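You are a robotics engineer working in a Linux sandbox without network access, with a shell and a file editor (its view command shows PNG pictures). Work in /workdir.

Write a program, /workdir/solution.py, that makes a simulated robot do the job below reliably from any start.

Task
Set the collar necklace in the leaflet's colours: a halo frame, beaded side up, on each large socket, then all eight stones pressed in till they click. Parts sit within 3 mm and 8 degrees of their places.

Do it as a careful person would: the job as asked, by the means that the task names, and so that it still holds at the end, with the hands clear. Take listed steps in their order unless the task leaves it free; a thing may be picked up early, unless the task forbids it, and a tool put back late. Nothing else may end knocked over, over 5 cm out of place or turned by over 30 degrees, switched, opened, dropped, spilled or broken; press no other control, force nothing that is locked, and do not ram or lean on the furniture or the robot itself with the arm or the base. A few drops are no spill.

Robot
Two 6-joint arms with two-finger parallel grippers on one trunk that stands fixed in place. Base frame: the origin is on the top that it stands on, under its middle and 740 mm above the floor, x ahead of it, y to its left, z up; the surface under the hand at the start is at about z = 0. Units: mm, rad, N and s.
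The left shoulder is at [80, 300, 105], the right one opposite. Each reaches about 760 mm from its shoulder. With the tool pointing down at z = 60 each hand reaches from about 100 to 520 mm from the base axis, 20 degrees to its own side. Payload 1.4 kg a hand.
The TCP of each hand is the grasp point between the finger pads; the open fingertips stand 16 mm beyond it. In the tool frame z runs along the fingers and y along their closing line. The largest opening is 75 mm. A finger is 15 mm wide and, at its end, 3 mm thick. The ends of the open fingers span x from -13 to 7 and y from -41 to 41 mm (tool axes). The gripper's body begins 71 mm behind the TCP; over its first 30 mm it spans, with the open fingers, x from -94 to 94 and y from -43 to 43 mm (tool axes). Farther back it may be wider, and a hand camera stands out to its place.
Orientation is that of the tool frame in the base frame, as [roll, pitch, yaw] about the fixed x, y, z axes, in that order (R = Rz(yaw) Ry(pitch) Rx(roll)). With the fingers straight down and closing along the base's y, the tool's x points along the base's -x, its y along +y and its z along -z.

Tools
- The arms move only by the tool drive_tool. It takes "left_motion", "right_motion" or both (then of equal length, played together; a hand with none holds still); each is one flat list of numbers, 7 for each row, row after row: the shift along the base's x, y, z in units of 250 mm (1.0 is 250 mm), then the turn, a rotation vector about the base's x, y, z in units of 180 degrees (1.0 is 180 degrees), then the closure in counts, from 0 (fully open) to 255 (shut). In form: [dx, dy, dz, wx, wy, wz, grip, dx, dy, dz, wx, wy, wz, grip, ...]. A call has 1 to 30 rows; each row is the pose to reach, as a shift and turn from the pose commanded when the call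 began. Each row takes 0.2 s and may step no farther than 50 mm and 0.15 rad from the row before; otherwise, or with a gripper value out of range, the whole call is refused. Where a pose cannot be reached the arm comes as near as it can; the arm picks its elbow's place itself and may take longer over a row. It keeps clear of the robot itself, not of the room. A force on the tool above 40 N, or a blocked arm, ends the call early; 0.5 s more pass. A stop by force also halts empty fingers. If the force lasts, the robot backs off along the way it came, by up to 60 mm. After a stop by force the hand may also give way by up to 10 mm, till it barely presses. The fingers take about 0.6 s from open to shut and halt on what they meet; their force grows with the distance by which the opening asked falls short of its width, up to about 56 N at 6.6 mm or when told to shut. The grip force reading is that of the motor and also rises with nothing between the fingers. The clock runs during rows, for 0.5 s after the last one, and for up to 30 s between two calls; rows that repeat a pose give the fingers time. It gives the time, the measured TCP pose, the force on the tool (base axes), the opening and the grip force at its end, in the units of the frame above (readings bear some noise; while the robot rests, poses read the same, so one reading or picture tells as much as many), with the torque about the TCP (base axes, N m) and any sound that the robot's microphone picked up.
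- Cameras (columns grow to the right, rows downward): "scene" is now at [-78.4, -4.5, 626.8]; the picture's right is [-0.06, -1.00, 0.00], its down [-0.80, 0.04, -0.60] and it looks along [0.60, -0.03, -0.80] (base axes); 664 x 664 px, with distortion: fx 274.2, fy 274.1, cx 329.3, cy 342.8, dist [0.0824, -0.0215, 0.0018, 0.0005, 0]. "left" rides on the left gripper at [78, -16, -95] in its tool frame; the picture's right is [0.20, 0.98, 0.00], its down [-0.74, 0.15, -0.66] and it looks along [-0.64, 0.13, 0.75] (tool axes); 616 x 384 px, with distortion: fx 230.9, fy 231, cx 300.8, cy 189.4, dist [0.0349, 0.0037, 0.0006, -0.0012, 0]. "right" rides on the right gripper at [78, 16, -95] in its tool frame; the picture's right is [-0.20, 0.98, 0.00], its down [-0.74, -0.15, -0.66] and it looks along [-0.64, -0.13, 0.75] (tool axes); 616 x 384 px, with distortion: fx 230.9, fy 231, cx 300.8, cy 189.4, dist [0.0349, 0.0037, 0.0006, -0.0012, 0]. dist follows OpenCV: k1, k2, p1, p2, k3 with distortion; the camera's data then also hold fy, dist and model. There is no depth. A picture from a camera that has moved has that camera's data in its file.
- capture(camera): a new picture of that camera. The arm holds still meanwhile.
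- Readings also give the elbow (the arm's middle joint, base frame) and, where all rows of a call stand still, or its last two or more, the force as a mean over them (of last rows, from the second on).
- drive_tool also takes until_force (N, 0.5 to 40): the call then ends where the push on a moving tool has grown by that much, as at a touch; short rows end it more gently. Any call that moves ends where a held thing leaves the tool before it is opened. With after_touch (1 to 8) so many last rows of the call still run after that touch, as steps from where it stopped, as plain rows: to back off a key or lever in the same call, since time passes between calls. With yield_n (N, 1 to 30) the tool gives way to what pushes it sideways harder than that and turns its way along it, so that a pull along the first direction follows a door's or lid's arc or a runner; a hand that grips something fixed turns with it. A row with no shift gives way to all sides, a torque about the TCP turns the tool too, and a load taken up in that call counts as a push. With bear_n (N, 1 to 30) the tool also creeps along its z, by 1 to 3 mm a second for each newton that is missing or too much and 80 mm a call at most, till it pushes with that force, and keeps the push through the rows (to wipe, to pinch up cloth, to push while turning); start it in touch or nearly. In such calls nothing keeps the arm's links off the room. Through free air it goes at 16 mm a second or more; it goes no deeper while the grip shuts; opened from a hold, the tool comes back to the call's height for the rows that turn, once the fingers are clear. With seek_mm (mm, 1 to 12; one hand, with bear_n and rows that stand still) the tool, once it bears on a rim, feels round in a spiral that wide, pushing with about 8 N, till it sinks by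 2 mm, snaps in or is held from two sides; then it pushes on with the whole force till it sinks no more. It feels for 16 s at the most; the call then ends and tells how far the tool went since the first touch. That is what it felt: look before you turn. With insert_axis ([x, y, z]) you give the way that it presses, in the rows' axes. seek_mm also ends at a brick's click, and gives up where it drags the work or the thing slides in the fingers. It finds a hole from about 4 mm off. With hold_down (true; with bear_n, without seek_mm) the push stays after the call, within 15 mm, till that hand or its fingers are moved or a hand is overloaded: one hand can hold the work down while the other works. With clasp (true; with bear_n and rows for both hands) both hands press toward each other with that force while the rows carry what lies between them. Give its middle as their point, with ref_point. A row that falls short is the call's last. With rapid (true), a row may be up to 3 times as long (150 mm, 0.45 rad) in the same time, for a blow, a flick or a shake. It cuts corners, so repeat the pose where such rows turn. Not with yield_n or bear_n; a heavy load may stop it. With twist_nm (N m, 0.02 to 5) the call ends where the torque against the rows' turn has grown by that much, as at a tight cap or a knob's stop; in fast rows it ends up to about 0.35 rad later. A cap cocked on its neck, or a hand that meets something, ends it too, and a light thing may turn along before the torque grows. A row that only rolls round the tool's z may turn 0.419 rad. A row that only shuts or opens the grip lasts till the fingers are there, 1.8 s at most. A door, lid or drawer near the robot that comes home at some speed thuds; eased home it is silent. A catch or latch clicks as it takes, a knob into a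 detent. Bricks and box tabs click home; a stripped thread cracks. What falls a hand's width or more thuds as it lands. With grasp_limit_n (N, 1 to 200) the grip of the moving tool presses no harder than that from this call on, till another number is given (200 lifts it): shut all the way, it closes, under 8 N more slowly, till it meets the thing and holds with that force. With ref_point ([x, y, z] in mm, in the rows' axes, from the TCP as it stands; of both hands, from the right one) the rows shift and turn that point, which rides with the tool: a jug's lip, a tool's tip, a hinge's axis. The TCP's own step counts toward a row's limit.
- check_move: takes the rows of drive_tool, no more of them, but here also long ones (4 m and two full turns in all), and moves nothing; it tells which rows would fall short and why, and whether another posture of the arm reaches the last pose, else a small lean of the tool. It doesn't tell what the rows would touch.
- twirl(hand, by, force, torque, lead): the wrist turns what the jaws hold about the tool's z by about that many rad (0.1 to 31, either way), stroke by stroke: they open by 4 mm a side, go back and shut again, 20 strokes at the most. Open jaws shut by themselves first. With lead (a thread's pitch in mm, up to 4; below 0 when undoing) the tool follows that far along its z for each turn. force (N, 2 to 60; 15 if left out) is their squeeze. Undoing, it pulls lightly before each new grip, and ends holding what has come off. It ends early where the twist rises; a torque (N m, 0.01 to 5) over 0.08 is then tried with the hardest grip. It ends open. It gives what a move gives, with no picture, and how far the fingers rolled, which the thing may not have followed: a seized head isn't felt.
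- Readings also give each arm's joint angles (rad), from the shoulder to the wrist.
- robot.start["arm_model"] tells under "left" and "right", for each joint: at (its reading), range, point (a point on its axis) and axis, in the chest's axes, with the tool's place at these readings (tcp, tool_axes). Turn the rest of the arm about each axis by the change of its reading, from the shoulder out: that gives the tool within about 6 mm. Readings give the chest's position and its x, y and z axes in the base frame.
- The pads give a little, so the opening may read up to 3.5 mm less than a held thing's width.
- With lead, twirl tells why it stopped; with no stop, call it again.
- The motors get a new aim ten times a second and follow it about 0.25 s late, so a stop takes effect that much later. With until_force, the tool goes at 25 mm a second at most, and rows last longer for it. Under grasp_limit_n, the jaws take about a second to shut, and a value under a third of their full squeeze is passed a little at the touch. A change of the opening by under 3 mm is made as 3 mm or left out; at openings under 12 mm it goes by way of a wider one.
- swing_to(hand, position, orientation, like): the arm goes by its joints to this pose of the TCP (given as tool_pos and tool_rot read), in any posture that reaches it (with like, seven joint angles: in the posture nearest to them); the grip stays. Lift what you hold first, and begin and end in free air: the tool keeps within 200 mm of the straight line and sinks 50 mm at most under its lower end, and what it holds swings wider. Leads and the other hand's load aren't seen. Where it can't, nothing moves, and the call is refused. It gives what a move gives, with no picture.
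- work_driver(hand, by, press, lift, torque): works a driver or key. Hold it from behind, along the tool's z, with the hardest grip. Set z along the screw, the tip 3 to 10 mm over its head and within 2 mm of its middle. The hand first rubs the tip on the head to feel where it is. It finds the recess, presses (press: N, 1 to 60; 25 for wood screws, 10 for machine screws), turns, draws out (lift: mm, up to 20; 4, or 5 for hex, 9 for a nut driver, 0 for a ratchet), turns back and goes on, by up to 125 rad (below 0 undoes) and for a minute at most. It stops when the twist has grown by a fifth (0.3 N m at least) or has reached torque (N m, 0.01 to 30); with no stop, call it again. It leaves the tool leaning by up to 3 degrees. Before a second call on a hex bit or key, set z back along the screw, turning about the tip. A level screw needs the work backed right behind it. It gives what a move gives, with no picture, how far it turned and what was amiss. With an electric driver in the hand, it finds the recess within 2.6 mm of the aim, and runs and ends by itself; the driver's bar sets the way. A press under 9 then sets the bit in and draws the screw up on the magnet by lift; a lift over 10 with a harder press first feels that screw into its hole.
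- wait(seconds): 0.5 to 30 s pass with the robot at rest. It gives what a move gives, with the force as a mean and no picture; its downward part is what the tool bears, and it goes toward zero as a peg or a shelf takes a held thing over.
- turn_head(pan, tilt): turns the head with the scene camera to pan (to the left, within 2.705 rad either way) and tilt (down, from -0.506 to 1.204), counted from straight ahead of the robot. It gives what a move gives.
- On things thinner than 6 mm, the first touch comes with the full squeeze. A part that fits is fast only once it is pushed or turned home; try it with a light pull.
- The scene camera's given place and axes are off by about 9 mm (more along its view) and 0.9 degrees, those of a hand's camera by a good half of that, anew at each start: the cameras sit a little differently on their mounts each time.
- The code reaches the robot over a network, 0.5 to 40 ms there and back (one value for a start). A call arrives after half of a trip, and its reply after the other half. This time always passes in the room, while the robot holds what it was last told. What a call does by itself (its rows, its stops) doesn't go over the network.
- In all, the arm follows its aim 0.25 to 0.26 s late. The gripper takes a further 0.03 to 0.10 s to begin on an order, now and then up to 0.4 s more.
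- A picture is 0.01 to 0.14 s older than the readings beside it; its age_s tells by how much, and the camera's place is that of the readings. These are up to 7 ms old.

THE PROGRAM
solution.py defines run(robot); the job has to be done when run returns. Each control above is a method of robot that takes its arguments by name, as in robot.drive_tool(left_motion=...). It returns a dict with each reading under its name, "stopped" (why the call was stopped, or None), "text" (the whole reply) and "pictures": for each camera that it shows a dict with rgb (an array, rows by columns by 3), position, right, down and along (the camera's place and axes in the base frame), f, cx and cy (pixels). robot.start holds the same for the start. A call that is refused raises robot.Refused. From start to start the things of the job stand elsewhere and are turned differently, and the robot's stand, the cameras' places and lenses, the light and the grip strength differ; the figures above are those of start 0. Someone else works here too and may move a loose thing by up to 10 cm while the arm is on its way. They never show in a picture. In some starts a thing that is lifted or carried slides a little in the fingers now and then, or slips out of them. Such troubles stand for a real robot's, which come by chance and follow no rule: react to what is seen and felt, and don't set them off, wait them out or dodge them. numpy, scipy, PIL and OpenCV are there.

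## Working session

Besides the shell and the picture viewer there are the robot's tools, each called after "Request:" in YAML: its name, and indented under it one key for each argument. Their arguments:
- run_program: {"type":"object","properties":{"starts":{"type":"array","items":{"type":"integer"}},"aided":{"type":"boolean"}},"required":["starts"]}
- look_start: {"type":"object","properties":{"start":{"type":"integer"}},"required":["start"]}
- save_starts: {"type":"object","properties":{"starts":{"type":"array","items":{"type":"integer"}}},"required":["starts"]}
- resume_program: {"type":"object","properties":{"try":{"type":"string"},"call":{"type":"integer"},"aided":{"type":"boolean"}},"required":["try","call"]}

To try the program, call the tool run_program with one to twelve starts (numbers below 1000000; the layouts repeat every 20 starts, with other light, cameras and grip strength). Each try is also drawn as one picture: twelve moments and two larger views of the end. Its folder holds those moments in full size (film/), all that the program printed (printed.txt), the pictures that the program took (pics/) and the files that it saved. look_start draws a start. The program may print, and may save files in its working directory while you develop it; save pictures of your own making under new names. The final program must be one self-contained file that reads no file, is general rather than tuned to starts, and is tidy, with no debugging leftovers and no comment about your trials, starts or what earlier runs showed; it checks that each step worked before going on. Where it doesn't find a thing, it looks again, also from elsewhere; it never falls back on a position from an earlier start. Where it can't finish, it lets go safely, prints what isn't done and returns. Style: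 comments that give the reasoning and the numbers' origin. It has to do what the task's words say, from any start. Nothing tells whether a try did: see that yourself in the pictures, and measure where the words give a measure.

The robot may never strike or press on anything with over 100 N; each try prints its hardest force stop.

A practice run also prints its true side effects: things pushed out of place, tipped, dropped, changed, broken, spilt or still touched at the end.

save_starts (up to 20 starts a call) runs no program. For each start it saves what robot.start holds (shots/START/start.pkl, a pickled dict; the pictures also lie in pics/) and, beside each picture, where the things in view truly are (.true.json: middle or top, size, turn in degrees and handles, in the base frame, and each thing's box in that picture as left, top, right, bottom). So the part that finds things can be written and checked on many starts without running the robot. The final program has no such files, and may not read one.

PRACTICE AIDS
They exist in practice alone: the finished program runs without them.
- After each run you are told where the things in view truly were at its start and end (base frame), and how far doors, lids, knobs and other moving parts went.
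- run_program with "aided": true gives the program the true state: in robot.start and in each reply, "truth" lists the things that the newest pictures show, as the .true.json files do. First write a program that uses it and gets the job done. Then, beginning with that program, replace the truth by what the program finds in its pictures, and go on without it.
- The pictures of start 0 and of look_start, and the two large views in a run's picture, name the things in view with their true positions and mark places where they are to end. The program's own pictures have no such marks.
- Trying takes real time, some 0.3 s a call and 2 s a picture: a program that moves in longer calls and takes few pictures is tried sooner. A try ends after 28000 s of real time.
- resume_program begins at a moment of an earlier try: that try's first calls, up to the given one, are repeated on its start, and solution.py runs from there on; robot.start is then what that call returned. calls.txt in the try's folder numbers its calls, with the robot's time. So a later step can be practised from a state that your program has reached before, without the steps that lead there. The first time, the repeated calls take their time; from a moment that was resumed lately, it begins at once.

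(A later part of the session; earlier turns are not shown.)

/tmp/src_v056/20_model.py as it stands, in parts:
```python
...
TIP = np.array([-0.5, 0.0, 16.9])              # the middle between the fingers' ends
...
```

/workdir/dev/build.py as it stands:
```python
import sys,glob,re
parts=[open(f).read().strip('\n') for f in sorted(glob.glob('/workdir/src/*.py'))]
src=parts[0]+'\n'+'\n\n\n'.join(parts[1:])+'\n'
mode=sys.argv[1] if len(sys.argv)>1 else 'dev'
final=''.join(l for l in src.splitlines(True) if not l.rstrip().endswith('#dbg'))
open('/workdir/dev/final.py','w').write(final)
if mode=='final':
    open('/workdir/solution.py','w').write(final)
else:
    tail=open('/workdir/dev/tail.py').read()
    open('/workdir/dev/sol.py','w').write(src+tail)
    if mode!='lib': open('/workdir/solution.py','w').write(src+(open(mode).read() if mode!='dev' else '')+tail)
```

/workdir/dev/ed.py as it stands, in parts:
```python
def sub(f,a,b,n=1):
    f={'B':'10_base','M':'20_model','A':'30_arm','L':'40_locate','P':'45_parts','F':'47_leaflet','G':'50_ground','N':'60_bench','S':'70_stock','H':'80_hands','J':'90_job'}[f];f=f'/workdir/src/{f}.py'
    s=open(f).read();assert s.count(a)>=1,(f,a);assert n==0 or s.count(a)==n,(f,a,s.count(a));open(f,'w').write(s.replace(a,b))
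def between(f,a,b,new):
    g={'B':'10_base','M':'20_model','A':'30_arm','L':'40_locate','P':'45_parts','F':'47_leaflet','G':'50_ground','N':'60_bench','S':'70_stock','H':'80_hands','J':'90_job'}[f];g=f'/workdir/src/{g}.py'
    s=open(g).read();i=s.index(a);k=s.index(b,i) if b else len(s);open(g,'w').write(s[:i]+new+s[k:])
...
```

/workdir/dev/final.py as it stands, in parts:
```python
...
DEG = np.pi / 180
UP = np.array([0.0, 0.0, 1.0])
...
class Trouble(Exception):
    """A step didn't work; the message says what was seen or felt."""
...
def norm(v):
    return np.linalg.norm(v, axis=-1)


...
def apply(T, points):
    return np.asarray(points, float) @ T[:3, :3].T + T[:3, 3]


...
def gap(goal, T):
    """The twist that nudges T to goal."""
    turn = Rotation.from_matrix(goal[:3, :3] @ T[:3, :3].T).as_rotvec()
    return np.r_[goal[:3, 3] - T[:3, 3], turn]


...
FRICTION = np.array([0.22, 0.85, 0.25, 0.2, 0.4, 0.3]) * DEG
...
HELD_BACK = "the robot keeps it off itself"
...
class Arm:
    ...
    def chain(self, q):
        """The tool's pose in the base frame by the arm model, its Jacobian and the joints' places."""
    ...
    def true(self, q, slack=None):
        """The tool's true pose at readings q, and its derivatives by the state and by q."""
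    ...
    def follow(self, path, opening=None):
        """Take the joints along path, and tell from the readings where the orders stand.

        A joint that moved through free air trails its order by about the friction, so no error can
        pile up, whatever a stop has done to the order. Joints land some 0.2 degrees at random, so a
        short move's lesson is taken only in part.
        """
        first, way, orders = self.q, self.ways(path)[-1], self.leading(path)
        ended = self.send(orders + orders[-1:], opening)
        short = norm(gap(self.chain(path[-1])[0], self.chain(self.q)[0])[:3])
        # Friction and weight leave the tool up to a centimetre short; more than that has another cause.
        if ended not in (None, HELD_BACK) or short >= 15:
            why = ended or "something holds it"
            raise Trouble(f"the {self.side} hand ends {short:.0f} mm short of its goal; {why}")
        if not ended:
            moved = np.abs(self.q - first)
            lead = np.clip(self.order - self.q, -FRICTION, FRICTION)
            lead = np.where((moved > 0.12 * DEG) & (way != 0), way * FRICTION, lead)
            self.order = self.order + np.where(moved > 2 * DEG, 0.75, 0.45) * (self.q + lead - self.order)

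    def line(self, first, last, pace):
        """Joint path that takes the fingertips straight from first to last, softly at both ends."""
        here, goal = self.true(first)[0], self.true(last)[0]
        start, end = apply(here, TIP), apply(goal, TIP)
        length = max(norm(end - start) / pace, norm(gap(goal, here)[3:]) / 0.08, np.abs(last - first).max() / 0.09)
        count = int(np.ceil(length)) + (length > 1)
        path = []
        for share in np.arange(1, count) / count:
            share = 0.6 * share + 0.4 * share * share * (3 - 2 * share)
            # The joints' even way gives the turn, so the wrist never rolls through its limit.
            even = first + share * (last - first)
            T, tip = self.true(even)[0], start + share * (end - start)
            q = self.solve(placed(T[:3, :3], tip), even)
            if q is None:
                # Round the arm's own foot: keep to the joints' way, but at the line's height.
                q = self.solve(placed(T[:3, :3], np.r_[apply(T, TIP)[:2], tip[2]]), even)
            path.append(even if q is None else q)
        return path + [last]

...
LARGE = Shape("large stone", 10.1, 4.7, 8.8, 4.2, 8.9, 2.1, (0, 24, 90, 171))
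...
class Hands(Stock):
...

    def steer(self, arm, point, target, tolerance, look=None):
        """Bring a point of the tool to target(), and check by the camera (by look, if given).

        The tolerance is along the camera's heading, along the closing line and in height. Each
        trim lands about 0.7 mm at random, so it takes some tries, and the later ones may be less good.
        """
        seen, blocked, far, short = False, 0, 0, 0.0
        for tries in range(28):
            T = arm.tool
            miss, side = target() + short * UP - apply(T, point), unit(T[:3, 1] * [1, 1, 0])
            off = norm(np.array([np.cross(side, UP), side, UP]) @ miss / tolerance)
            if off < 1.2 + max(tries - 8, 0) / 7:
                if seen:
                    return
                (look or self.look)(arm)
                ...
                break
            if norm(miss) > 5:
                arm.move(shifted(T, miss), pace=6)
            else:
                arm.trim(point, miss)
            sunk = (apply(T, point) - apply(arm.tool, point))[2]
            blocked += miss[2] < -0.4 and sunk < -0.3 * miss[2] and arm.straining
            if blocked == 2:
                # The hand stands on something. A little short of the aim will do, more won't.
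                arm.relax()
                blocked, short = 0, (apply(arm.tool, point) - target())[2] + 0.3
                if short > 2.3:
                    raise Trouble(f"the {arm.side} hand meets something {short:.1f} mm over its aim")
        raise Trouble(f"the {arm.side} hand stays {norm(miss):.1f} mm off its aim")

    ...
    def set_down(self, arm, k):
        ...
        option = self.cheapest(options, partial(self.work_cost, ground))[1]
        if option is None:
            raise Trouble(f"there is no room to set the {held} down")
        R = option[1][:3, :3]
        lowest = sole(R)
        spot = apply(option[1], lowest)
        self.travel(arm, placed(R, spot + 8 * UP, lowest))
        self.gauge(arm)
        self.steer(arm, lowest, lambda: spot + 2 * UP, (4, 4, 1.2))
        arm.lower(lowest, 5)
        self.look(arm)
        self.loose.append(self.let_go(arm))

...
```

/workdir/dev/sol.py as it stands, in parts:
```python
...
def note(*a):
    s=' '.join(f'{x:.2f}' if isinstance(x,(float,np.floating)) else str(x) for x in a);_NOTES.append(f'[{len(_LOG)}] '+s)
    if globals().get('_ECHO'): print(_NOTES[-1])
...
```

```bash
cd /workdir && cat src/45_parts.py
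```

```text
# --------------------------------------------------------- measuring the parts

@dataclass(frozen=True)
class Shape:
    """A round part. Its origin is the middle of its rim's top face."""
    name: str
    radius: float
    rim: float            # height of the rim that the fingers take
    inner: float          # radius of a stone's dome or a frame's hole
    dome: float           # height over the origin
    foot: float           # depth under the origin: a stone's stud, a frame's underside
    stud: float           # the stud's radius
    rests: tuple          # tilts (degrees) of its axis at which it lies still on level ground

    def hull(self):
        """Points on the outside: both edges of the rim, the back, the stud's tip and the dome."""
        rings = [(self.radius, 0), (self.radius, -self.rim), (0.65 * self.radius, -self.rim),
                 (self.stud, -self.foot), (0.6 * self.inner, 0.8 * self.dome), (0.2 * self.inner, self.dome)]
        return np.concatenate([r * heading(np.arange(12) * np.pi / 6) + z * UP for r, z in rings])


# A stone rests on its stud, on stud and rim, on its rim or on its dome.
FRAME = Shape("frame", 15.0, 2.4, 6.3, 0.0, 2.4, 0.0, (0,))
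LARGE = Shape("large stone", 10.1, 4.7, 8.8, 4.2, 8.9, 2.1, (0, 24, 90, 171))
MINI = Shape("mini stone", 6.55, 4.7, 5.7, 2.9, 8.75, 1.4, (0, 35, 90, 171))

# The kit's colours as log(R / G) and log(B / G), which shade leaves alone.
PALETTE = {"teal": (-1.5, -0.05), "pink": (1.15, 0.7), "purple": (0.6, 1.3), "red": (1.5, 0.15),
           "white": (0.0, 0.0), "gold": (0.27, -1.0), "black": (0.0, 0.05)}
STONES = {"teal": LARGE, "pink": LARGE, "purple": LARGE, "red": MINI}


def chroma(rgb):
    level = np.log(np.maximum(rgb, 0) + 8)
    return level[..., [0, 2]] - level[..., 1:2]


def depth_of(rgb, colour):
    """How far rgb lies from grey towards that colour; under 0 once it is 34 degrees off that hue."""
    c, hue = chroma(rgb), unit(PALETTE[colour])
    return c @ hue - 1.5 * np.abs(c @ [-hue[1], hue[0]])


def likeness(rgb, colour, full=None):
    """1 where rgb has that colour to 2/3 of its full depth, falling to 0 at a fifth of it."""
    return np.clip(depth_of(rgb, colour) / (full or norm(PALETTE[colour])) * 2.2 - 0.45, 0, 1)


def share_of(pixels, colour):
    """The share of these pixels that has the colour; 0 if there are none."""
    return likeness(pixels, colour).sum() / max(len(pixels), 1)


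@dataclass(eq=False)
class Part:
    shape: Shape
    colour: str           # None while a stone lies on its face
    centre: np.ndarray
    axis: np.ndarray
    score: float = 0.0

    def moved(self, T):
        return replace(self, centre=apply(T, self.centre), axis=T[:3, :3] @ self.axis)

    @property
    def middle(self):
        """The middle of the rim, where the fingers take it."""
        return self.centre - self.shape.rim / 2 * self.axis

    @property
    def foot(self):
        return self.centre - self.shape.foot * self.axis

    @property
    def across(self):
        return np.linalg.svd(self.axis[None])[2][1:]

    @property
    def hull(self):
        return self.centre + self.shape.hull() @ np.r_[self.across, [self.axis]]

    @property
    def top(self):
        return self.hull[:, 2].max()

    def rested(self, tilt, floor):
        """The part as it would rest on floor with that tilt."""
        axis = np.sin(tilt) * unit(self.axis * [1, 1, 0] + 1e-9) + np.cos(tilt) * UP
        part = replace(self, centre=self.middle + self.shape.rim / 2 * axis, axis=axis)
        part.centre[2] += floor - part.hull[:, 2].min()
        return part

    def __str__(self):
        return f"{self.colour or 'overturned'} {self.shape.name}"


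class Patch:
    """What a view shows round a point, squarely and in mm, ready to score outlines on."""
    HALF, PITCH = 24.0, 0.3

    def __init__(self, view, middle):
        self.eye, self.range = view.eye, norm(middle - view.eye)
        self.ahead = unit(middle - view.eye)
        side = unit(np.cross(self.ahead, view.T[:3, 1]))
        self.plane = np.array([side, np.cross(self.ahead, side)])
        span = np.arange(-self.HALF, self.HALF, self.PITCH)
        uv = view.project(middle + np.stack(np.meshgrid(span, span), -1) @ self.plane)
        self.rgb = np.maximum(view.sample(uv, how=cv2.INTER_CUBIC), 0)
        self.clear = view.sample(uv, view.clear, cv2.INTER_NEAREST).astype(np.float32)
        self.pixel = self.range / view.focal[0]          # mm
        self.maps = {}

    def soften(self, image, width):
        return cv2.GaussianBlur(image.astype(np.float32), (0, 0), max(width, 0.05) / self.PITCH)

    def tint(self, colour):
        """The share of that colour in each pixel.

        Shade and sheen take up to half of a dome's colour, so it is judged by the deepest that the
        patch's middle shows. Blur mixes evenly, so the edge lies at half of the level next to it.
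        """
        middle = self.rgb[55:-55, 55:-55]
        like = likeness(self.rgb, colour, max(np.percentile(depth_of(middle, colour), 75), 0.4 * norm(PALETTE[colour])))
        own = (self.rgb * like[..., None] ** 3).sum((0, 1)) / ((like ** 3).sum() + 1e-3)
        channel = own - own.mean()
        share = self.rgb @ channel - np.abs(self.rgb @ np.cross(channel, unit([1, 1, 1])))
        share = np.maximum(share / (channel @ channel + 100), 0)
        near = cv2.getStructuringElement(cv2.MORPH_ELLIPSE, (11, 11))
        share /= np.maximum(self.soften(cv2.dilate(share, near), 0.6), 0.35)
        return np.minimum(share, 1) * self.soften(cv2.dilate(like, np.ones((9, 9))), 0.3)

    def slopes(self, colour, blur):
        """The picture's gradient tensor, the gradient of its likeness to colour, and where it is clear."""
        if (colour, blur) not in self.maps:
            gx, gy = np.gradient(self.soften(np.log(self.rgb + 12), 0.4 * self.pixel),
                                 self.PITCH / self.pixel, axis=(1, 0))
            tensor = np.stack([gx * gx, gx * gy, gy * gy], -1).mean(2)
            # Faint and glaring edges should count alike: 4 % a pixel gives half of the full score.
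            peak = self.soften(cv2.dilate(tensor[..., 0] + tensor[..., 2], np.ones((7, 7))), 0.6)
            tensor = self.soften(tensor / (peak + 0.04 ** 2)[..., None], blur)
            width = np.hypot(blur, 0.6 * self.pixel)
            like = self.soften(self.tint(colour), np.hypot(blur, 0.3 * self.pixel)) if colour else 0 * self.clear
            fall = np.gradient(-2.5 * width * like, self.PITCH, axis=(1, 0))
            self.maps[colour, blur] = tensor, np.dstack([*fall, self.clear]).astype(np.float32)
        return self.maps[colour, blur]

    def shifts(self, doubt):
        """The two likeliest shifts that show in this picture, for a place with that doubt along each axis."""
        spread = self.plane * np.square(doubt)
        return np.linalg.solve(np.linalg.cholesky(spread @ self.plane.T), spread)

    def spot(self, points):
        """The patch's cells that show points."""
        sight = points - self.eye
        where = sight @ self.plane.T * self.range / (sight @ self.ahead)[..., None]
        return ((where + self.HALF) / self.PITCH).astype(np.float32).reshape(1, -1, 2)

    def colours(self, points):
        cells = self.spot(points)
        return cv2.remap(self.rgb, cells, None, cv2.INTER_LINEAR)[0][
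            cv2.remap(self.clear, cells, None, cv2.INTER_NEAREST)[0] > 0]

    def blotch(self, point):
        """How much darker than its surroundings the darkest place within 2 mm of point is."""
        level = np.log(self.rgb.mean(2) + 12)
        dark = self.soften(level, 1.2) - self.soften(level, 0.35 * self.pixel)
        dark = cv2.dilate(dark * self.clear, cv2.getStructuringElement(cv2.MORPH_ELLIPSE, (13, 13)))
        return cv2.remap(dark, self.spot(point), None, cv2.INTER_LINEAR)[0, 0]

    def outline(self, shape, coloured, centres, axes, count=20):
        """For many poses at once: the part's rings as points, normals and visible lengths.

        The rings are the dome's (or hole's) edge, the rim's upper and lower edge, and the stud.
        Each shows as an ellipse, drawn with y along the part's axis.
        """
        sight = centres - self.eye
        scale = self.range / (sight @ self.ahead)
        cos = -(axes * unit(sight)).sum(1)[:, None]
        sin, flat = np.sqrt(np.maximum(1 - cos ** 2, 0)), np.abs(cos)
        ey = unit((axes + cos * unit(sight)) @ self.plane.T + 1e-6)
        ex = ey[:, ::-1] * [1, -1]
        angle = (np.arange(count) + 0.5) * 2 * np.pi / count
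        c, s = np.cos(angle), np.sin(angle)
        above, upper = cos > 0, s > 0
        bulge = np.hypot(shape.inner * cos, shape.dome * sin)
        rings = [(shape.inner, np.where(upper, bulge, shape.inner * flat), 0),
                 (shape.radius, shape.radius * flat, 0),
                 (shape.radius, shape.radius * flat, -shape.rim * sin),
                 (shape.stud, shape.stud, (1.5 - shape.foot) * sin)]
        x, y, nx, ny = (np.stack(np.broadcast_arrays(*column, cos), 1)[:, :-1] for column in
                        zip(*[(a * c, b * s + shift, b * c, a * s + 1e-6) for a, b, shift in rings]))
        length = np.hypot(nx, ny)

        def within(k, a, b, shift):
            return (x[:, k] / a) ** 2 + ((y[:, k] - shift) / np.maximum(b, 1e-3)) ** 2 < 1

        # A white dome's edge runs into its bezel's, so it counts only where it stands out.
        # The rim mirrors the ground, so its far edge is faint, and it counts only clear of the near one.
        far = 0.7 * np.minimum(np.abs(ny[:, 1]) / length[:, 1] * shape.rim * sin / (2.5 * self.pixel), 1)
        seen = [above & (coloured or shape is FRAME) | upper & ~within(0, *rings[1]),
                np.where(above, ~(upper & within(1, shape.inner, bulge, 0)), upper * far),
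                np.where(above, ~upper * far, 1),
                ~above | ~upper & ~within(3, *rings[2])]
        ex, ey = ex[:, None, None], ey[:, None, None]
        points = (sight @ self.plane.T)[:, None, None] + x[..., None] * ex + y[..., None] * ey
        normals = (nx[..., None] * ex + ny[..., None] * ey) / length[..., None]
        weights = length * np.stack(np.broadcast_arrays(*seen), 1) / (count * shape.radius)
        return points * scale[:, None, None, None], normals, weights

    def score(self, shape, colour, centres, axes, blur=0.0):
        """How well the edges bear out each pose: about 0.7 for each clear ring, under 0 for none."""
        points, normals, weights = self.outline(shape, bool(colour), centres, axes)
        grid = ((points + self.HALF) / self.PITCH).astype(np.float32).reshape(len(centres), -1, 2)
        (xx, xy, yy), (gx, gy, clear) = (
            np.moveaxis(cv2.remap(image, grid, None, cv2.INTER_LINEAR).reshape(*weights.shape, 3), -1, 0)
            for image in self.slopes(colour, blur))
        nx, ny = np.moveaxis(normals, -1, 0)
        edge = xx * nx * nx + 2 * xy * nx * ny + yy * ny * ny - 0.15
        edge[:, 3] = 2 * ((xx + yy)[:, 3] - 0.2)      # a stud glints in all directions
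        if colour:
            edge[:, 0] = 2 * ((gx * nx + gy * ny)[:, 0] - 0.25)
        return (edge * weights * clear).sum((1, 2))


def fit_part(part, patches, shifts, turns=(), ground=None, rounds=12):
    """Refine a part's pose on the patches by drawing ever closer samples round the best ones.

    shifts (mm) and turns (rotation vectors) are the ways in which the pose may be off, each as long
    as its doubt. Given the ground, the part has to rest on it.
    """
    rng = np.random.default_rng(0)
    colour = part.colour if part.colour in STONES else None
    weights = np.array([patch.pixel for patch in patches]) ** -1.0
    weights /= weights.sum()
    ways = np.array([(*shift, 0, 0, 0) for shift in shifts] + [(0, 0, 0, *turn) for turn in turns])
    mean, root = np.zeros(len(ways)), np.eye(len(ways))
    hull = part.hull - part.centre

    def judge(samples, blur):
        twists = samples @ ways
        turned = Rotation.from_rotvec(twists[:, 3:]).as_matrix()
        axes = turned @ part.axis
        # Turn about the part's middle, whose place the pictures tell best.
        centres = part.centre + twists[:, :3] + (axes - part.axis) * part.shape.rim / 3
        score = sum(w * patch.score(part.shape, colour, centres, axes, blur) for w, patch in zip(weights, patches))
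        if ground:
            points = centres[:, None] + hull @ turned.transpose(0, 2, 1)
            sunk = (ground.support(points) - points[..., 2]).max(1)
            afloat = (points[..., 2] - ground.height(points, 1)).min(1)
            score -= 0.06 * np.clip(np.maximum(sunk, afloat) - 0.5, 0, 3)
        return score, centres, axes

    for _ in range(rounds):
        draws = rng.normal(size=(12 * len(ways), len(ways))) @ root.T
        samples = mean + np.r_[draws, -draws]
        blur = 0.9 if norm((root.T @ ways[:, :3]).ravel()) > 2.2 else 0.0
        score = judge(samples, blur)[0] - 0.003 * (samples ** 2).sum(1)
        best = samples[np.argsort(-score)[:3 * len(ways) + 1]]
        # The spread is taken about the old mean, so that it stays wide while the mean still moves.
        root = np.linalg.cholesky(0.7 * (best - mean).T @ (best - mean) / len(best) + 0.1 * root @ root.T)
        mean = best[:2 * len(ways)].mean(0)
    score, centres, axes = judge(mean[None], 0.0)
    return Part(part.shape, part.colour, centres[0], axes[0], score[0])


def ring_points(part, radii, z=0.0):
    """Circles round a part's axis, at z along it."""
    circle = heading(np.arange(24) * np.pi / 12)[:, :2] @ part.across
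    return np.concatenate([part.centre + z * part.axis + r * circle for r in radii])


def best_views(views, point, count=4):
    """The nearest views that show point and a good part of its surroundings."""
    around = point + np.r_[[np.zeros(3)], 7 * heading(np.arange(6.0))]
    shown = [v for v in views if v.placed and v.sees(around).sum() >= 6]
    shown.sort(key=lambda v: norm(v.eye - point))
    return [v for v in shown[:count] if norm(v.eye - point) < 1.8 * norm(shown[0].eye - point)]


def on_post(part):
    """Whether this is a frame that still sits on one of the board's posts."""
    return part.shape is FRAME and norm(POSTS - part.centre[:2]).min() < 3


def recognise_frame(views, point, ground):
    """The frame near point, if there is one. Gold and black both lack the blue of all that they lie on."""
    views = best_views(views, point)
    if not views:
        return None
    patches = [Patch(v, point) for v in views]
    frame = fit_part(Part(FRAME, "black", point, UP), patches, np.diag([2, 2, 1.5]), 0.15 * LEVEL, ground)
    # What a level frame rests on tells its height better than the pictures.
    floor = POST_SEAT if on_post(frame) else ground.support(frame.hull).max()
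    if on_post(frame) or tilt_of(frame.axis) < 9 * DEG and abs(frame.foot[2] - floor) < 1.8:
        frame = fit_part(frame.rested(0, floor), patches, LEVEL, rounds=7)
    ring, outside = ([p.colours(ring_points(frame, radii)) for p in patches] for radii in ((9, 11, 13), (18, 19)))
    pairs = [(a, b) for a, b in zip(ring, outside) if min(len(a), len(b)) > 20]
    if not pairs:
        return None
    lack = np.median([np.log((np.median(b[:, 2]) + 8) / (np.median(a[:, 2]) + 8)) for a, b in pairs])
    hue = np.median([np.median(chroma(a), 0) for a, _ in pairs], 0)
    frame.colour = min(("gold", "black"), key=lambda name: norm(hue - PALETTE[name]))
    note('frame?',frame.centre,frame.score,lack,hue)  #dbg
    # Glinting gold may have as much blue as the dark mat, but nothing else comes near its hue.
    off = norm(hue - PALETTE[frame.colour])
    return frame if frame.score > 0.12 and off < 0.6 and (lack > 0.15 or frame.colour == "gold" and off < 0.3) else None


def recognise_stone(views, point, ground):
    """The stone that explains the pictures near point best, in any attitude; its score tells how well."""
    views = best_views(views, point)
    if not views:
        return None
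    patches = [Patch(v, point) for v in views]
    circle = heading(np.arange(12) * np.pi / 6)
    near = np.concatenate([p.colours(point + r * circle) for p in patches for r in (1.5, 3, 4.5, 6)])
    wide = np.concatenate([p.colours(point + r * circle[:, :2] @ p.plane) for p in patches for r in range(1, 10)])
    colour = max(STONES, key=lambda name: share_of(near, name) + share_of(wide, name))
    coloured, pale = [(STONES[colour], colour)], [(MINI, "white"), (LARGE, None)]
    # From behind, a stone on its rim shows no more than a sliver of its colour.
    guesses = ([coloured] if share_of(near, colour) > 0.12 else
               [coloured, pale] if share_of(wide, colour) > 0.01 else [pale])
    return max((fit_stone(patches, point, ground, kinds, colour) for kinds in guesses), key=lambda stone: stone.score)


def fit_stone(patches, point, ground, kinds, colour):
    """The best fit near point among kinds, which are pairs of shape and colour; colour is the likeliest one."""

    def checked(stone):
        """Lower the score for what outlines don't tell.

        Dome and back look much alike. But a white dome is smooth (blotches under 5 %), whereas a
        back has no colour, and its stud makes a blotch of 10 % and more.
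        """
        faults = []
        for patch in patches:
            if patch.ahead @ stone.axis < -0.5 and stone.colour == "white":
                faults.append(3 * (patch.blotch(stone.centre + 1.5 * stone.axis) - 0.05))
            elif patch.ahead @ stone.axis > 0.6:
                back = patch.colours(ring_points(stone, (3.5, 4.5), -stone.shape.rim))
                faults.append(max(8 * (0.09 - patch.blotch(stone.foot + 2.5 * stone.axis)), share_of(back, colour)))
        stone.score -= max(np.mean(faults or [0]), 0) + 0.3 * (stone.colour is None and stone.axis[2] > 0)
        return stone

    def best(stones, count=1):
        return sorted(stones, key=lambda stone: -stone.score)[:count]

    fits = []
    for shape, name in kinds:
        for tilt, count in ((0, 1), (45, 6), (95, 8), (180, 1))[0 if name else 2:]:
            axes = [rot(heading(a) * tilt * DEG) @ UP for a in np.arange(count) * 2 * np.pi / count]
            guesses = [Part(shape, name, point + 2 * axis, axis) for axis in axes]
            guesses = [fit_part(g, patches, 2.2 * np.eye(3), 0.3 * g.across, ground, 4) for g in guesses]
            fits += [checked(fit_part(g, patches, np.eye(3), 0.2 * g.across, ground, 9))
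                     for g in best(guesses, 2 if name else 1)]
    # On level ground the way in which a stone can rest tells its height and tilt better than the pictures.
    rests = []
    for free in best(fits, 3):
        for floor in set(ground.support(free.middle + 1.5 * heading(np.arange(6.0)))):
            for tilt in free.shape.rests:
                if abs(tilt * DEG - tilt_of(free.axis)) < 25 * DEG:
                    stone = checked(fit_part(free.rested(tilt * DEG, floor), patches, LEVEL,
                                             [(0.3 if tilt < 120 else 1.5) * UP], ground, 8))
                    hull = stone.hull
                    if tilt == 0 or (ground.height(hull, 1) < np.maximum(hull[:, 2] - 1, floor + 0.1)).all():
                        rests.append(replace(stone, score=stone.score * (1.1 if 0 < tilt < 60 else 1.25)))

    def likelihood(stone):
        """The score, less a fifth for a slight tilt with nothing to lean on."""
        hull = stone.hull
        free = (ground.height(hull, 2) <= np.maximum(hull[:, 2] - 2, ground.support(hull).min())).all()
        return stone.score * (0.8 if free and stone in fits and stone.axis[2] > 0.5 else 1)

    stone = max(fits + rests, key=likelihood)
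    if stone.colour not in STONES:
        # A white dome and a stone's silver back are grey and light, unlike the mat, the table and the robot.
        disc = np.concatenate([r * heading(np.arange(12) * np.pi / 6)[:, :2] for r in (1.5, 2.7, 3.5)])
        body = np.concatenate([p.colours(stone.centre - stone.axis + disc @ p.plane) for p in patches])
        pale = ((norm(chroma(body)) < 0.3) & (body.mean(1) > 50)).sum() / max(len(body), 1)
        note('pale',pale,len(body))  #dbg
        stone.score -= max((0.85 if stone.colour and stone.axis[2] > -0.3 else 0.7) - pale, 0)
    if stone.colour == "white" and stone.axis[2] < -0.3:
        stone.colour = None
    return stone


def hints(views, ground, low, high):
    """Places between the corners low and high that may hold a frame or a stone, likeliest first.

    The views are laid over each other at the parts' heights. A frame shows as a ring without blue,
    a stone by its colour, by edges where the board and the collar have none, or as a small pale spot.
    """
    xs, ys = (np.arange(a - 20, b + 20, 1.5) for a, b in zip(low, high))
    grid = np.stack(np.broadcast_arrays(xs[:, None], ys[None], 0.0), -1)
    layers = np.array([3.0, 8.0, 12.0, 16.5, 20.5])
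    total, weights = np.zeros((len(layers), *grid.shape[:2], 2)), np.zeros((len(layers), *grid.shape[:2], 1))
    known = ground.edges()
    for view in views:
        if not view.placed:
            continue
        level = np.log(view.rgb + 12)
        slope = np.array(np.gradient(cv2.GaussianBlur(level, (0, 0), 0.7), axis=(0, 1)))
        energy = (slope ** 2).sum(0).mean(2)
        energy /= energy + 0.05 ** 2
        plain = view.clear.copy()
        uv = np.round(view.project(known)).astype(int)
        uv = uv[((uv >= 0) & (uv < plain.shape[::-1])).all(1)]
        plain[uv[:, 1], uv[:, 0]] = 0
        colour = np.max([likeness(view.rgb, name) for name in STONES], 0)
        marks = np.dstack([energy * cv2.erode(plain, np.ones((5, 5), np.uint8)) + colour,
                           level[..., 2], view.clear]).astype(np.float32)
        for k, z in enumerate(layers):
            seen = view.sample(view.project(grid + z * UP), marks)
            weight = (seen[..., 2:] > 0.99) * (150 / norm(grid + z * UP - view.eye))[..., None] ** 4
            total[k] += weight * seen[..., :2]
            weights[k] += weight
    fused, floor = total / (weights + 1e-9), ground.support(grid)
    radius = norm(np.mgrid[-14:15, -14:15].T) * 1.5
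    bare = cv2.erode(np.isin(ground.height(grid), (0, BOARD_Z, RIM_Z)).astype(np.uint8), np.ones((5, 5)))

    def mean(image, inner, outer):
        kernel = (radius >= inner) & (radius < outer)
        return cv2.filter2D(image, -1, kernel / kernel.sum())

    def spots(blue, seen):
        """How much bluer than round about a place is, away from the collar and the board's white rings."""
        rest = cv2.morphologyEx(np.where(seen, blue, 9), cv2.MORPH_OPEN, (radius < 10).astype(np.uint8))
        return mean(np.clip(blue - rest, 0, 0.9) * seen * bare, 0, 5)

    def peaks(responses, height, least):
        layer = np.abs(layers[:, None, None] - floor - height).argmin(0)
        response = np.take_along_axis(np.array(responses), layer[None], 0)[0] * ground.open(grid)
        cells = np.argwhere((response == cv2.dilate(response, np.ones((9, 9)))) & (response > least))
        found = [(response[i, j], np.array([xs[i], ys[j], floor[i, j] + height])) for i, j in cells]
        return sorted((pair for pair in found if (pair[1][:2] >= low).all() and (pair[1][:2] <= high).all()),
                      key=lambda pair: -pair[0])

    return (peaks([(mean(f[..., 1], 17, 21) - mean(f[..., 1], 8, 14)) * (cv2.erode(w[..., 0], np.ones((29, 29))) > 0)
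                   for f, w in zip(fused, weights)], 2.5, 0.15),
            peaks([mean(f[..., 0], 0, 7.5) - 0.5 * mean(f[..., 0], 13, 18) + 0.7 * spots(f[..., 1], w[..., 0] > 0)
                   for f, w in zip(fused, weights)], 7.0, 0.06))
```

```bash
cd /workdir && cat dev/patch.py; cat dev/tail.py; cat dev/brief.py; ls; ls runs 2>/dev/null | tail -5
```

```text
# patch.py RUN call x y z [n] : the patches round a point in the last n views up to that call
import sys,glob,pickle,numpy as np,cv2
sys.path.insert(0,'/workdir/dev')
from sol import *
def load(run):
    run=glob.glob(f'/workdir/runs/{run}*')[0];st,L=pickle.load(open(run+'/log.pkl','rb'));ev=pickle.load(open(run+'/ev.pkl','rb'));return st,L,ev
def view(L,i,k):
    P=dict(L[i-1][2]['pictures'][k['side']]);P['rgb']=cv2.imdecode(P['rgb'],1);v=View(P);v.T=k['mount'];hide_hand(v,k['opening']);v.T=k['T'];v.placed=k['placed'];v.collar=k['collar'];return v
def last_views(L,ev,call,n=3): return [view(L,i,k) for i,kind,k in [e for e in ev if e[1]=='view' and e[0]<=call][-n:]]
if __name__=='__main__':
    st,L,ev=load(sys.argv[1]);rows=[]
    for a in sys.argv[2:]:
        c,x,y,z=map(float,a.split(','))
        rows.append(np.hstack([cv2.resize(Patch(v,np.array([x,y,z])).rgb,None,fx=2,fy=2) for v in last_views(L,ev,c)]))
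    cv2.imwrite('/tmp/a.png',np.clip(np.vstack(rows),0,255)[...,::-1].astype(np.uint8))

import pickle as _pk, time as _tm, traceback as _tb
np.set_printoptions(precision=2,suppress=True,linewidth=200)
_NOTES=[];_LOG=[];_EV=[]
def note(*a):
    s=' '.join(f'{x:.2f}' if isinstance(x,(float,np.floating)) else str(x) for x in a);_NOTES.append(f'[{len(_LOG)}] '+s)
    if globals().get('_ECHO'): print(_NOTES[-1])
def event(kind,**k):
    import copy
    _EV.append((len(_LOG),kind,copy.deepcopy(k)))
class _Spy:
    def __init__(s,r): s._r=r;s.start=r.start;s.Refused=r.Refused;s.truth=r.start.get('truth')
    def __getattr__(s,n):
        def f(**k):
            r=getattr(s._r,n)(**k);c=dict(r)
            if r.get('pictures'): c['pictures']={h:{**P,'rgb':cv2.imencode('.png',np.asarray(P['rgb']))[1]} for h,P in r['pictures'].items()}
            if r.get('truth'): s.truth=r['truth']
            _LOG.append((n,k,c));return r
        return f
_run=globals().get('run')
def run(robot):
    t=_tm.time()
    try: _run(_Spy(robot))
    except Exception: note(_tb.format_exc());print(_tb.format_exc()[-900:])
    finally:
        _pk.dump((robot.start,_LOG),open('log.pkl','wb'));open('notes.txt','w').write('\n'.join(_NOTES)+'\n');_pk.dump(_EV,open('ev.pkl','wb'))
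        print('calls',len(_LOG),'real s',round(_tm.time()-t),'cpu',round(_tm.process_time()))
# brief.py RUN : one line per handled part
import sys,glob,re
for run in sorted(glob.glob(f'/workdir/runs/{sys.argv[1]}*')):
    print('##',run.split('/')[-1]);line=''
    for n in open(run+'/notes.txt'):
        n=re.sub(r'\s+',' ',n.strip()).replace('[ ','[').replace(' ]',']');m=re.match(r'\[(\d+)\] (.*)',n)
        if not m: continue
        i,t=m.groups()
        if t.startswith('== '): print(line);line=f'{i} '+t[10:].replace(' stone','').replace(' large','L').replace(' mini','M');g=0
        elif t.startswith('grip'): line+=' g'+t[t.rfind(' ',0,t.find('(')-1):].replace("'",'').replace(' ','')
        elif t.startswith('gauge'):
            g+=1
            if g==1: line+=' h'+t[6:t.find(']')+1]
            else:
                d=[float(x) for x in re.findall(r'\[(.*?)\]',t)[1].split()]
                if max(map(abs,d))>.5: line+=f' SL{i}{d[:2]}'
        elif t.startswith('stud down') or t.startswith('frame down') or t.startswith('top down'): line+=f' {t[0]}{i}'+t[t.find('['):]
        elif t.startswith('press'):
            if 'snap' in t: line+=' SNAP'+t.split()[1]
        elif t.startswith('down'): line+=' SET'+t[4:]
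        elif t.startswith('!!'): line+=f' !!{i}'+t[2:]
        elif t.startswith('Trace'): line+=' TRACEBACK'
    print(line)
__pycache__
data
dev
pics
runs
shots
solution.py
src
start0
056_start507
056_start508
056_start509
056_start510
056_start511
```

```bash
cd /workdir && ls runs | sed 's/_start.*//' | sort | uniq -c | tail -22; du -sh runs; df -h /workdir | tail -1; cat runs/056_start511/printed.txt | uniq -c | head -20; sed -n 655,720p runs/056_start511/calls.txt | cut -c1-220
```

```text
      1 035
     10 036
      1 037
     10 038
      2 039
      1 040
      2 041
      3 042
      2 043
      2 044
      3 045
      1 046
      3 047
      3 048
      1 049
      1 050
      3 051
      3 052
     12 053
      4 054
      2 055
     12 056
20G	runs
/dev/vda        252G   23G   59G  28% /
      1 Setback: the teal large stone has moved at the touch.
      1 Setback: the left hand meets something 8.6 mm over its aim.
      1 Setback: the left hand stays 6.9 mm off its aim.
      1 Setback: the left hand ends 15 mm short of its goal; something holds it.
      1 Setback: the left hand ends 20 mm short of its goal; something holds it.
      5 Setback: the left hand ends 19 mm short of its goal; something holds it.
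      1 Setback: the left hand ends 18 mm short of its goal; something holds it.
      2 Setback: the left hand ends 19 mm short of its goal; something holds it.
      1 Setback: the left hand ends 18 mm short of its goal; something holds it.
      1 Setback: the left hand ends 19 mm short of its goal; something holds it.
      1 Setback: the left hand ends 18 mm short of its goal; something holds it.
      3 Setback: the left hand ends 19 mm short of its goal; something holds it.
      1 Setback: the left hand ends 20 mm short of its goal; something holds it.
      1 Setback: the left hand ends 18 mm short of its goal; something holds it.
      2 Setback: the left hand ends 19 mm short of its goal; something holds it.
      1 Setback: the left hand ends 18 mm short of its goal; something holds it.
      2 Setback: the left hand ends 19 mm short of its goal; something holds it.
      2 Setback: the left hand ends 20 mm short of its goal; something holds it.
      1 Setback: the left hand ends 19 mm short of its goal; something holds it.
      1 Setback: the left hand ends 18 mm short of its goal; something holds it.
655 915.8 s drive_tool
656 917.8 s drive_tool
657 918.9 s drive_tool
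658 920.8 s drive_tool
659 922.0 s drive_tool
660 924.1 s drive_tool
661 925.2 s drive_tool
662 927.3 s drive_tool
663 928.4 s drive_tool
664 930.5 s drive_tool
665 931.6 s drive_tool
666 933.6 s drive_tool
667 934.8 s drive_tool
668 936.9 s drive_tool
669 938.0 s drive_tool
670 940.1 s drive_tool
671 941.2 s drive_tool
672 943.4 s drive_tool
673 944.5 s drive_tool
674 946.9 s drive_tool
675 948.0 s drive_tool
676 950.2 s drive_tool
677 951.3 s drive_tool
678 953.5 s drive_tool
679 954.7 s drive_tool
680 956.7 s drive_tool
681 957.8 s drive_tool
682 959.8 s drive_tool
683 960.9 s drive_tool
684 963.1 s drive_tool
685 964.2 s drive_tool
686 966.4 s drive_tool
687 967.5 s drive_tool
688 969.7 s drive_tool
689 971.0 s drive_tool
690 973.2 s drive_tool
691 974.3 s drive_tool
692 976.5 s drive_tool
693 977.6 s drive_tool
694 979.8 s drive_tool
695 981.0 s drive_tool
696 983.2 s drive_tool
697 984.3 s drive_tool
698 986.5 s drive_tool
699 987.7 s drive_tool
700 989.9 s drive_tool
701 991.4 s drive_tool
702 992.5 s drive_tool
703 994.0 s drive_tool
704 995.2 s drive_tool
705 996.9 s drive_tool
706 998.0 s drive_tool
707 999.5 s drive_tool
708 1000.7 s drive_tool
709 1002.2 s drive_tool
```

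```bash
cd /workdir && cat src/70_stock.py; cat dev/ed.py; sed -n 1,60p src/10_base.py; cat src/00_doc.py
```

```text
# ---------------------------------------------------------------- taking stock

KIT = Counter({FRAME: 5, LARGE: 5, MINI: 3})


def grid_points(xs, ys):
    return np.array([(x, y, 10.0) for x in xs for y in ys])


class Stock(Bench):
    """Finding the parts."""

    @property
    def missing(self):
        return KIT - Counter(part.shape for part in self.parts)

    def survey(self, points):
        """Views from close above that show each point's surroundings twice."""
        views = []
        for arm in sorted(self.arms, key=lambda arm: arm not in self.out):
            mine = [p for p in points if min(self.arms, key=lambda a: norm(a.foot - p)) is arm]
            if mine and arm.untaught:
                # The arm's readings are still centimetres off; the collar is the landmark to begin on.
                views += self.views_of(self.socket(2), 2, 65, arms=[arm])
                if arm.untaught:
                    continue
            while mine:
                point = mine.pop(int(np.argmin(norm(np.array(mine) - arm.tool[:3, 3]))))
                around = point + 25 * heading(np.arange(4) * np.pi / 2)
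                earlier = [v for v in views if v.placed and norm(v.eye - point) < 235 and v.sees(around).all()]
                if len(earlier) < 2:
                    views += self.views_of(point, 1, 55, arms=[arm], earlier=earlier)
        return views

    def close_views(self, part):
        """Views of a part from three sides, slantwise to show its tilt."""
        return self.views_of(part.middle, 3, CARRY_Z, 40 * DEG)

    def inspect(self, part):
        """Measure a part afresh from close by; None if there is none at its place."""
        self.tag = 'close'  #dbg
        views, ground = self.close_views(part), self.ground(without=part)
        if part.shape is FRAME:
            return recognise_frame(views, part.centre, ground)
        stone = recognise_stone(views, part.middle, ground)
        note('inspect',part,part.centre,'->',stone and (str(stone),stone.centre,round(tilt_of(stone.axis)/DEG),round(float(stone.score),2)))  #dbg
        return stone if stone and stone.score > 0.14 and self.vacant(stone, part) else None

    def vacant(self, part, without=None):
        """Whether a newly found part is neither a known one nor one of the board's white rings."""
        taken = [(p.middle, p.shape.radius) for p in self.parts
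                 if p is not without and (p.shape is FRAME) == (part.shape is FRAME)]
        if part.shape is not FRAME and part.colour not in STONES:
            taken += [((x, y, HOLDER_Z - 3), radius) for x, y, radius, _ in HOLDERS]
            taken += [((*post, POST_Z - 3), POST_R + 2) for post in POSTS]
        if part.shape is MINI and part.colour is None and part.score < 0.45:
            # An empty socket looks a little like a small stone's back.
            taken += [(self.socket(k), 5) for k in range(8)]
        return all(norm(part.middle - middle) > radius for middle, radius in taken)

    def search(self, views, low, high):
        """Recognise anew all loose parts between the corners low and high."""
        old = [p for p in self.loose if (p.centre[:2] > low).all() and (p.centre[:2] < high).all()]
        self.loose = [p for p in self.loose if p not in old]
        ground = self.ground()
        likely = [p.centre for p in old if p.shape is FRAME] + [np.r_[post, POST_Z - 0.6] for post in POSTS]
        likely += [self.seated(k, FRAME, None).centre for k in range(5)]
        for point in likely + [point for _, point in hints(views, ground, low, high)[0][:12]]:
            if self.missing[FRAME] and self.vacant(Part(FRAME, None, point, UP)):
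                frame = recognise_frame(views, point, ground)
                if frame and not on_post(frame):
                    frame = self.inspect(frame)
                if frame and self.vacant(frame):
                    self.loose.append(frame)

        ground, doubtful = self.ground(), []
        # Places to try, each with the largest tilt that is believed there. A white stone in a socket gives no
        # hint among the collar's edges. An empty socket may pass for a stone's back or flank, but not for its top.
        likely = [(p.middle, np.pi) for p in old if p.shape is not FRAME]
        likely += [(self.socket(k) + 3 * UP, np.pi if k in self.clicked else 30 * DEG) for k in range(8)]
        likely += [(point, np.pi) for _, point in hints(views, ground, low, high)[1][:20]]
        for point, tilt in likely:
            if any(norm(point[:2] - p.middle[:2]) < p.shape.radius + 2
                   for p in self.parts + doubtful if p.shape is not FRAME):
                continue
            stone = recognise_stone(views, point, ground)
            if stone and stone.score > 0.12 and tilt_of(stone.axis) <= tilt and self.vacant(stone):
                close = [v for v in best_views(views, point) if norm(v.eye - point) < 250]
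                note('candidate',stone,stone.centre,tilt_of(stone.axis)/DEG,stone.score,len(close))  #dbg
                known = any(p.colour == stone.colour and norm(p.middle - stone.middle) < 2.5 for p in old)
                if known or stone.colour in STONES and stone.score > 0.3 and len(close) > 1:
                    self.loose.append(stone)
                else:
                    # Few and far views fit anything, so their score says less. What was refuted before waits.
                    stone.score *= (2 + len(close)) / 6 / (1 + sum(norm(p - stone.centre) < 8 for p in self.refuted))
                    doubtful.append(stone)
        missing = self.missing
        for stone in sorted(doubtful, key=lambda stone: -stone.score)[:8]:
            if missing[LARGE] or missing[MINI]:
                found = self.inspect(stone)
                if found is None:
                    self.refuted.append(stone.centre)
                elif missing[found.shape]:
                    # A white stone on the pale collar scores no better than a false find, so keep it but go on.
                    self.loose.append(found)
                    missing[found.shape] -= int(found.score > 0.3)
        note('stock',*[f'{p}{p.centre.round()}{tilt_of(p.axis)/DEG:.0f}' for p in self.loose])  #dbg

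    def take_stock(self, near=None):
        """Look for what is missing: round near, then on the board, then wherever a hand reaches."""
        self.tag = 'survey'  #dbg
        if near is not None:
            # Someone may have moved a part by up to 100 mm.
            views = self.survey(near * [1, 1, 0] + grid_points((-60, 60), (-60, 60)))
            self.search(views + self.views_of(near, 1, 55), near[:2] - 115, near[:2] + 115)
        # A view from 55 mm up shows small stones well over some 120 mm, which sets the grids' pitch.
        areas = (grid_points((-190, -80, 30, 130), range(-240, 241, 120)),
                 grid_points(range(-300, 141, 110), range(-360, 361, 90)))
        for points in areas:
            if self.missing:
                self.tag = 'survey'  #dbg
                scene = self.overview()
                views = self.survey(points[self.ground().open(points)])
                self.search([scene] + views, np.array([-400, -430]), np.array([LEAFLET_X, 430]))

    def pattern(self):
        """The leaflet's colours for frames and stones, once they agree with the parts at hand."""
        panel, ground = apply(LEAFLET, PANEL), self.ground()
        options = [(back / 40 + abs(yaw) / 30 + 0.5 * (arm not in self.out),
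                    (arm, placed(down(yaw * DEG, lean * DEG), np.r_[panel[:2], 55] - back * heading(yaw * DEG)), 75))
                   for arm in self.arms for back in (115, 145, 175, 205) for yaw in range(-30, 31, 15)
                   for lean in (-22, -30)]
        readings, colours = [], None
        for _ in range(4):
            chosen = self.cheapest(options, partial(self.room_cost, ground))[1]
            if chosen is None:
                break
            options = [(cost, o) for cost, o in options if norm(o[1][:3, 3] - chosen[1][:3, 3]) > 20]
            self.travel(*chosen)
            self.tag = 'leaflet'  #dbg
            readings += filter(None, [read_leaflet(self.look(chosen[0]))])
            if not readings:
                continue
            misfits = [{name: sum(misfit[name] for misfit in place) for name in place[0]} for place in zip(*readings)]
            colours = [min(misfit, key=misfit.get) for misfit in misfits]
            # The parts show their colours better than the print, so each must find a place in the pattern.
            at_hand = [part.colour for part in self.parts if part.colour]
            costs = [[misfit.get(name, 1e3) - min(misfit.values()) for misfit in misfits] for name in at_hand]
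            costs = np.reshape(costs, (len(at_hand), len(misfits)))
            rows, places = linear_sum_assignment(costs)
            for row, place in zip(rows, places):
                if costs[row, place] < 0.2 * len(readings):
                    colours[place] = at_hand[row]
            if costs[rows, places].sum() == 0:
                break
        if colours is None:
            raise Trouble("the leaflet can't be read")
        return colours[:5], colours[5:]
def sub(f,a,b,n=1):
    f={'B':'10_base','M':'20_model','A':'30_arm','L':'40_locate','P':'45_parts','F':'47_leaflet','G':'50_ground','N':'60_bench','S':'70_stock','H':'80_hands','J':'90_job'}[f];f=f'/workdir/src/{f}.py'
    s=open(f).read();assert s.count(a)>=1,(f,a);assert n==0 or s.count(a)==n,(f,a,s.count(a));open(f,'w').write(s.replace(a,b))
def between(f,a,b,new):
    g={'B':'10_base','M':'20_model','A':'30_arm','L':'40_locate','P':'45_parts','F':'47_leaflet','G':'50_ground','N':'60_bench','S':'70_stock','H':'80_hands','J':'90_job'}[f];g=f'/workdir/src/{g}.py'
    s=open(g).read();i=s.index(a);k=s.index(b,i) if b else len(s);open(g,'w').write(s[:i]+new+s[k:])
B,M,A,L,P,F,G,N,S,H,J='BMALPFGNSHJ'
import re
from collections import Counter
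from copy import copy
from dataclasses import dataclass, replace
from functools import lru_cache, partial
from itertools import product

import cv2
import numpy as np
from scipy.ndimage import gaussian_filter1d
from scipy.optimize import linear_sum_assignment
from scipy.spatial.transform import Rotation

DEG = np.pi / 180
UP = np.array([0.0, 0.0, 1.0])
LEVEL = np.eye(3)[:2]
BALL = np.array([np.divide(v, np.linalg.norm(v)) for v in product((-1, 0, 1), repeat=3) if any(v)])   # 26 directions


class Trouble(Exception):
    """A step didn't work; the message says what was seen or felt."""


# -------------------------------------------------------------------- geometry

def unit(v):
    v = np.asarray(v, float)
    return v / np.maximum(np.linalg.norm(v, axis=-1, keepdims=True), 1e-12)


def norm(v):
    return np.linalg.norm(v, axis=-1)


def rot(w):
    return cv2.Rodrigues(np.array(w, float))[0]


def pose(R=np.eye(3), p=(0, 0, 0)):
    T = np.eye(4)
    T[:3, :3], T[:3, 3] = R, p
    return T


def flat_pose(x, y, yaw):
    return pose(rot(yaw * UP), (x, y, 0))


def apply(T, points):
    return np.asarray(points, float) @ T[:3, :3].T + T[:3, 3]


def shifted(T, by):
    return pose(T[:3, :3], T[:3, 3] + by)


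def nudge(T, twist):
    """T shifted by twist[:3] and turned about its own origin by twist[3:]."""
    return pose(rot(twist[3:6]) @ T[:3, :3], T[:3, 3] + twist[:3])

"""Set the collar necklace: five halo frames, then eight stones, in the leaflet's colours.

The arms' readings are centimetres and degrees off, while a stud has to meet its funnel within
about a millimetre. So all work is done by sight, in the frame of the board:

1. The head's camera finds the board and the collar on it.
2. Every picture of a hand's camera is placed by the edges of board and collar. That tells where
   the hand truly is, and teaches a model of the arm's errors.
3. The parts are found by fitting their outlines to several views, the pattern is read from the
   leaflet's last panel, and whatever lies in the way is set aside.
4. A part is gripped by its rim, measured between the fingers and let down on its socket. A frame
   has to sink round the socket; a stone has to sink into the funnel and is pressed till it clicks.
   A stone that lies tilted or overturned is first stood up on the mat, in several grips if need be.
5. A step that fails raises Trouble. The program then empties the hand, looks for what is missing
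   and plans anew. At the end it looks the sockets over and draws both hands back.

Lengths are in mm, angles in rad and forces in N.
"""
```

```bash
cd /workdir && cat > /tmp/e1.py <<'EOF'
import sys;sys.path.insert(0,'/workdir/dev')
from ed import *
between(A,"        short = norm(gap(self.chain(path[-1])[0]","    def line(self",'''        miss = gap(self.chain(path[-1])[0], self.chain(self.q)[0])[:3]
        # Friction and weight leave the tool up to a centimetre short, but hardly above its goal. Any other
        # miss means that the hand has met something, unless it is higher than all that lies on the board.
        free = norm(miss) < 15 and miss[2] > -4 or apply(self.tool, TIP)[2] > 30 or self.rose(first)
        if not free or norm(miss)>6: note('follow',miss,free,ended)  #dbg
        if free and not ended:
            moved = np.abs(self.q - first)
            lead = np.clip(self.order - self.q, -FRICTION, FRICTION)
            lead = np.where((moved > 0.12 * DEG) & (way != 0), way * FRICTION, lead)
            self.order = self.order + np.where(moved > 2 * DEG, 0.75, 0.45) * (self.q + lead - self.order)
        if ended not in (None, HELD_BACK) or norm(miss) >= 15:
            why = ended or "something holds it"
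            raise Trouble(f"the {self.side} hand ends {norm(miss):.0f} mm short of its goal; {why}")

''')
sub(A,"apply(self.tool, TIP)[2] > 30 or self.rose(first)","apply(self.true(path[-1])[0], TIP)[2] > 30")
sub(A,"unless it is higher than all that lies on the board","unless its goal is above all that lies on the board")
sub(H,"def steer(self, arm, point, target, tolerance, look=None):","def steer(self, arm, point, target, tolerance, look=None, early=2.3):")
sub(H,'''        trim lands about 0.7 mm at random, so it takes some tries, and the later ones may be less good.
''','''        trim lands about 0.7 mm at random, so it takes some tries, and the later ones may be less good.
        A hand that comes to stand on something no more than early over its aim has arrived.
''')
sub(H,'''                # The hand stands on something. A little short of the aim will do, more won't.
''','')
sub(H,"if short > 2.3:","if short > early:")
sub(H,'''        self.steer(arm, lowest, lambda: spot + 2 * UP, (4, 4, 1.2))
''','''        # A stone that has turned in the fingers may hang lower than it seems by as much as its radius.
        self.steer(arm, lowest, lambda: spot + 2 * UP, (4, 4, 1.2), early=LARGE.radius)
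''')
EOF
python3 /tmp/e1.py && python3 dev/build.py dev && python3 dev/lint.py; grep -n "POST_Z\|RIM_Z\|HOLDER_Z\|BOARD_Z\|SOCKET_Z" src/20_model.py | head
```

```text
unused globals ['run']
Trouble unused [] set()
View unused [] set()
Arm unused [] set()
Shape unused [] set()
Part unused [] set()
Patch unused [] set()
Ground unused [] set()
Bench unused [] set()
Stock unused [] set()
Grip unused [] set()
Hands unused [] set()
Job unused [] set()
undefined self top
2492 lines []
7:BOARD_Z, RIM_Z = 8.0, 12.0
9:POST_R, POST_Z, POST_SEAT = 5.73, 18.0, 15.1   # the white posts that the frames come on
12:HOLDER_Z = 14.5
19:PLATE_Z, SOCKET_Z = 10.3, 14.0
24:SOCKETS = np.r_[-LARGE_ARC * heading(LARGE_AT), -MINI_ARC * heading(MINI_AT)] + SOCKET_Z * UP
78:        pieces.append((*arc((x, y), radius, 0, 330 * DEG, HOLDER_Z, 12), np.tile(RED, (12, 1))))
79:        pieces.append((*arc((x, y), bore, 0, 315 * DEG, HOLDER_Z, 8, inward=True), np.tile(RED, (8, 1))))
81:        pieces.append((*arc(post, POST_R, 0, 330 * DEG, POST_Z, 12), np.tile(BLUE, (12, 1))))
90:        middle = out * BOARD_HALF[k % 2] + RIM_Z * UP
```

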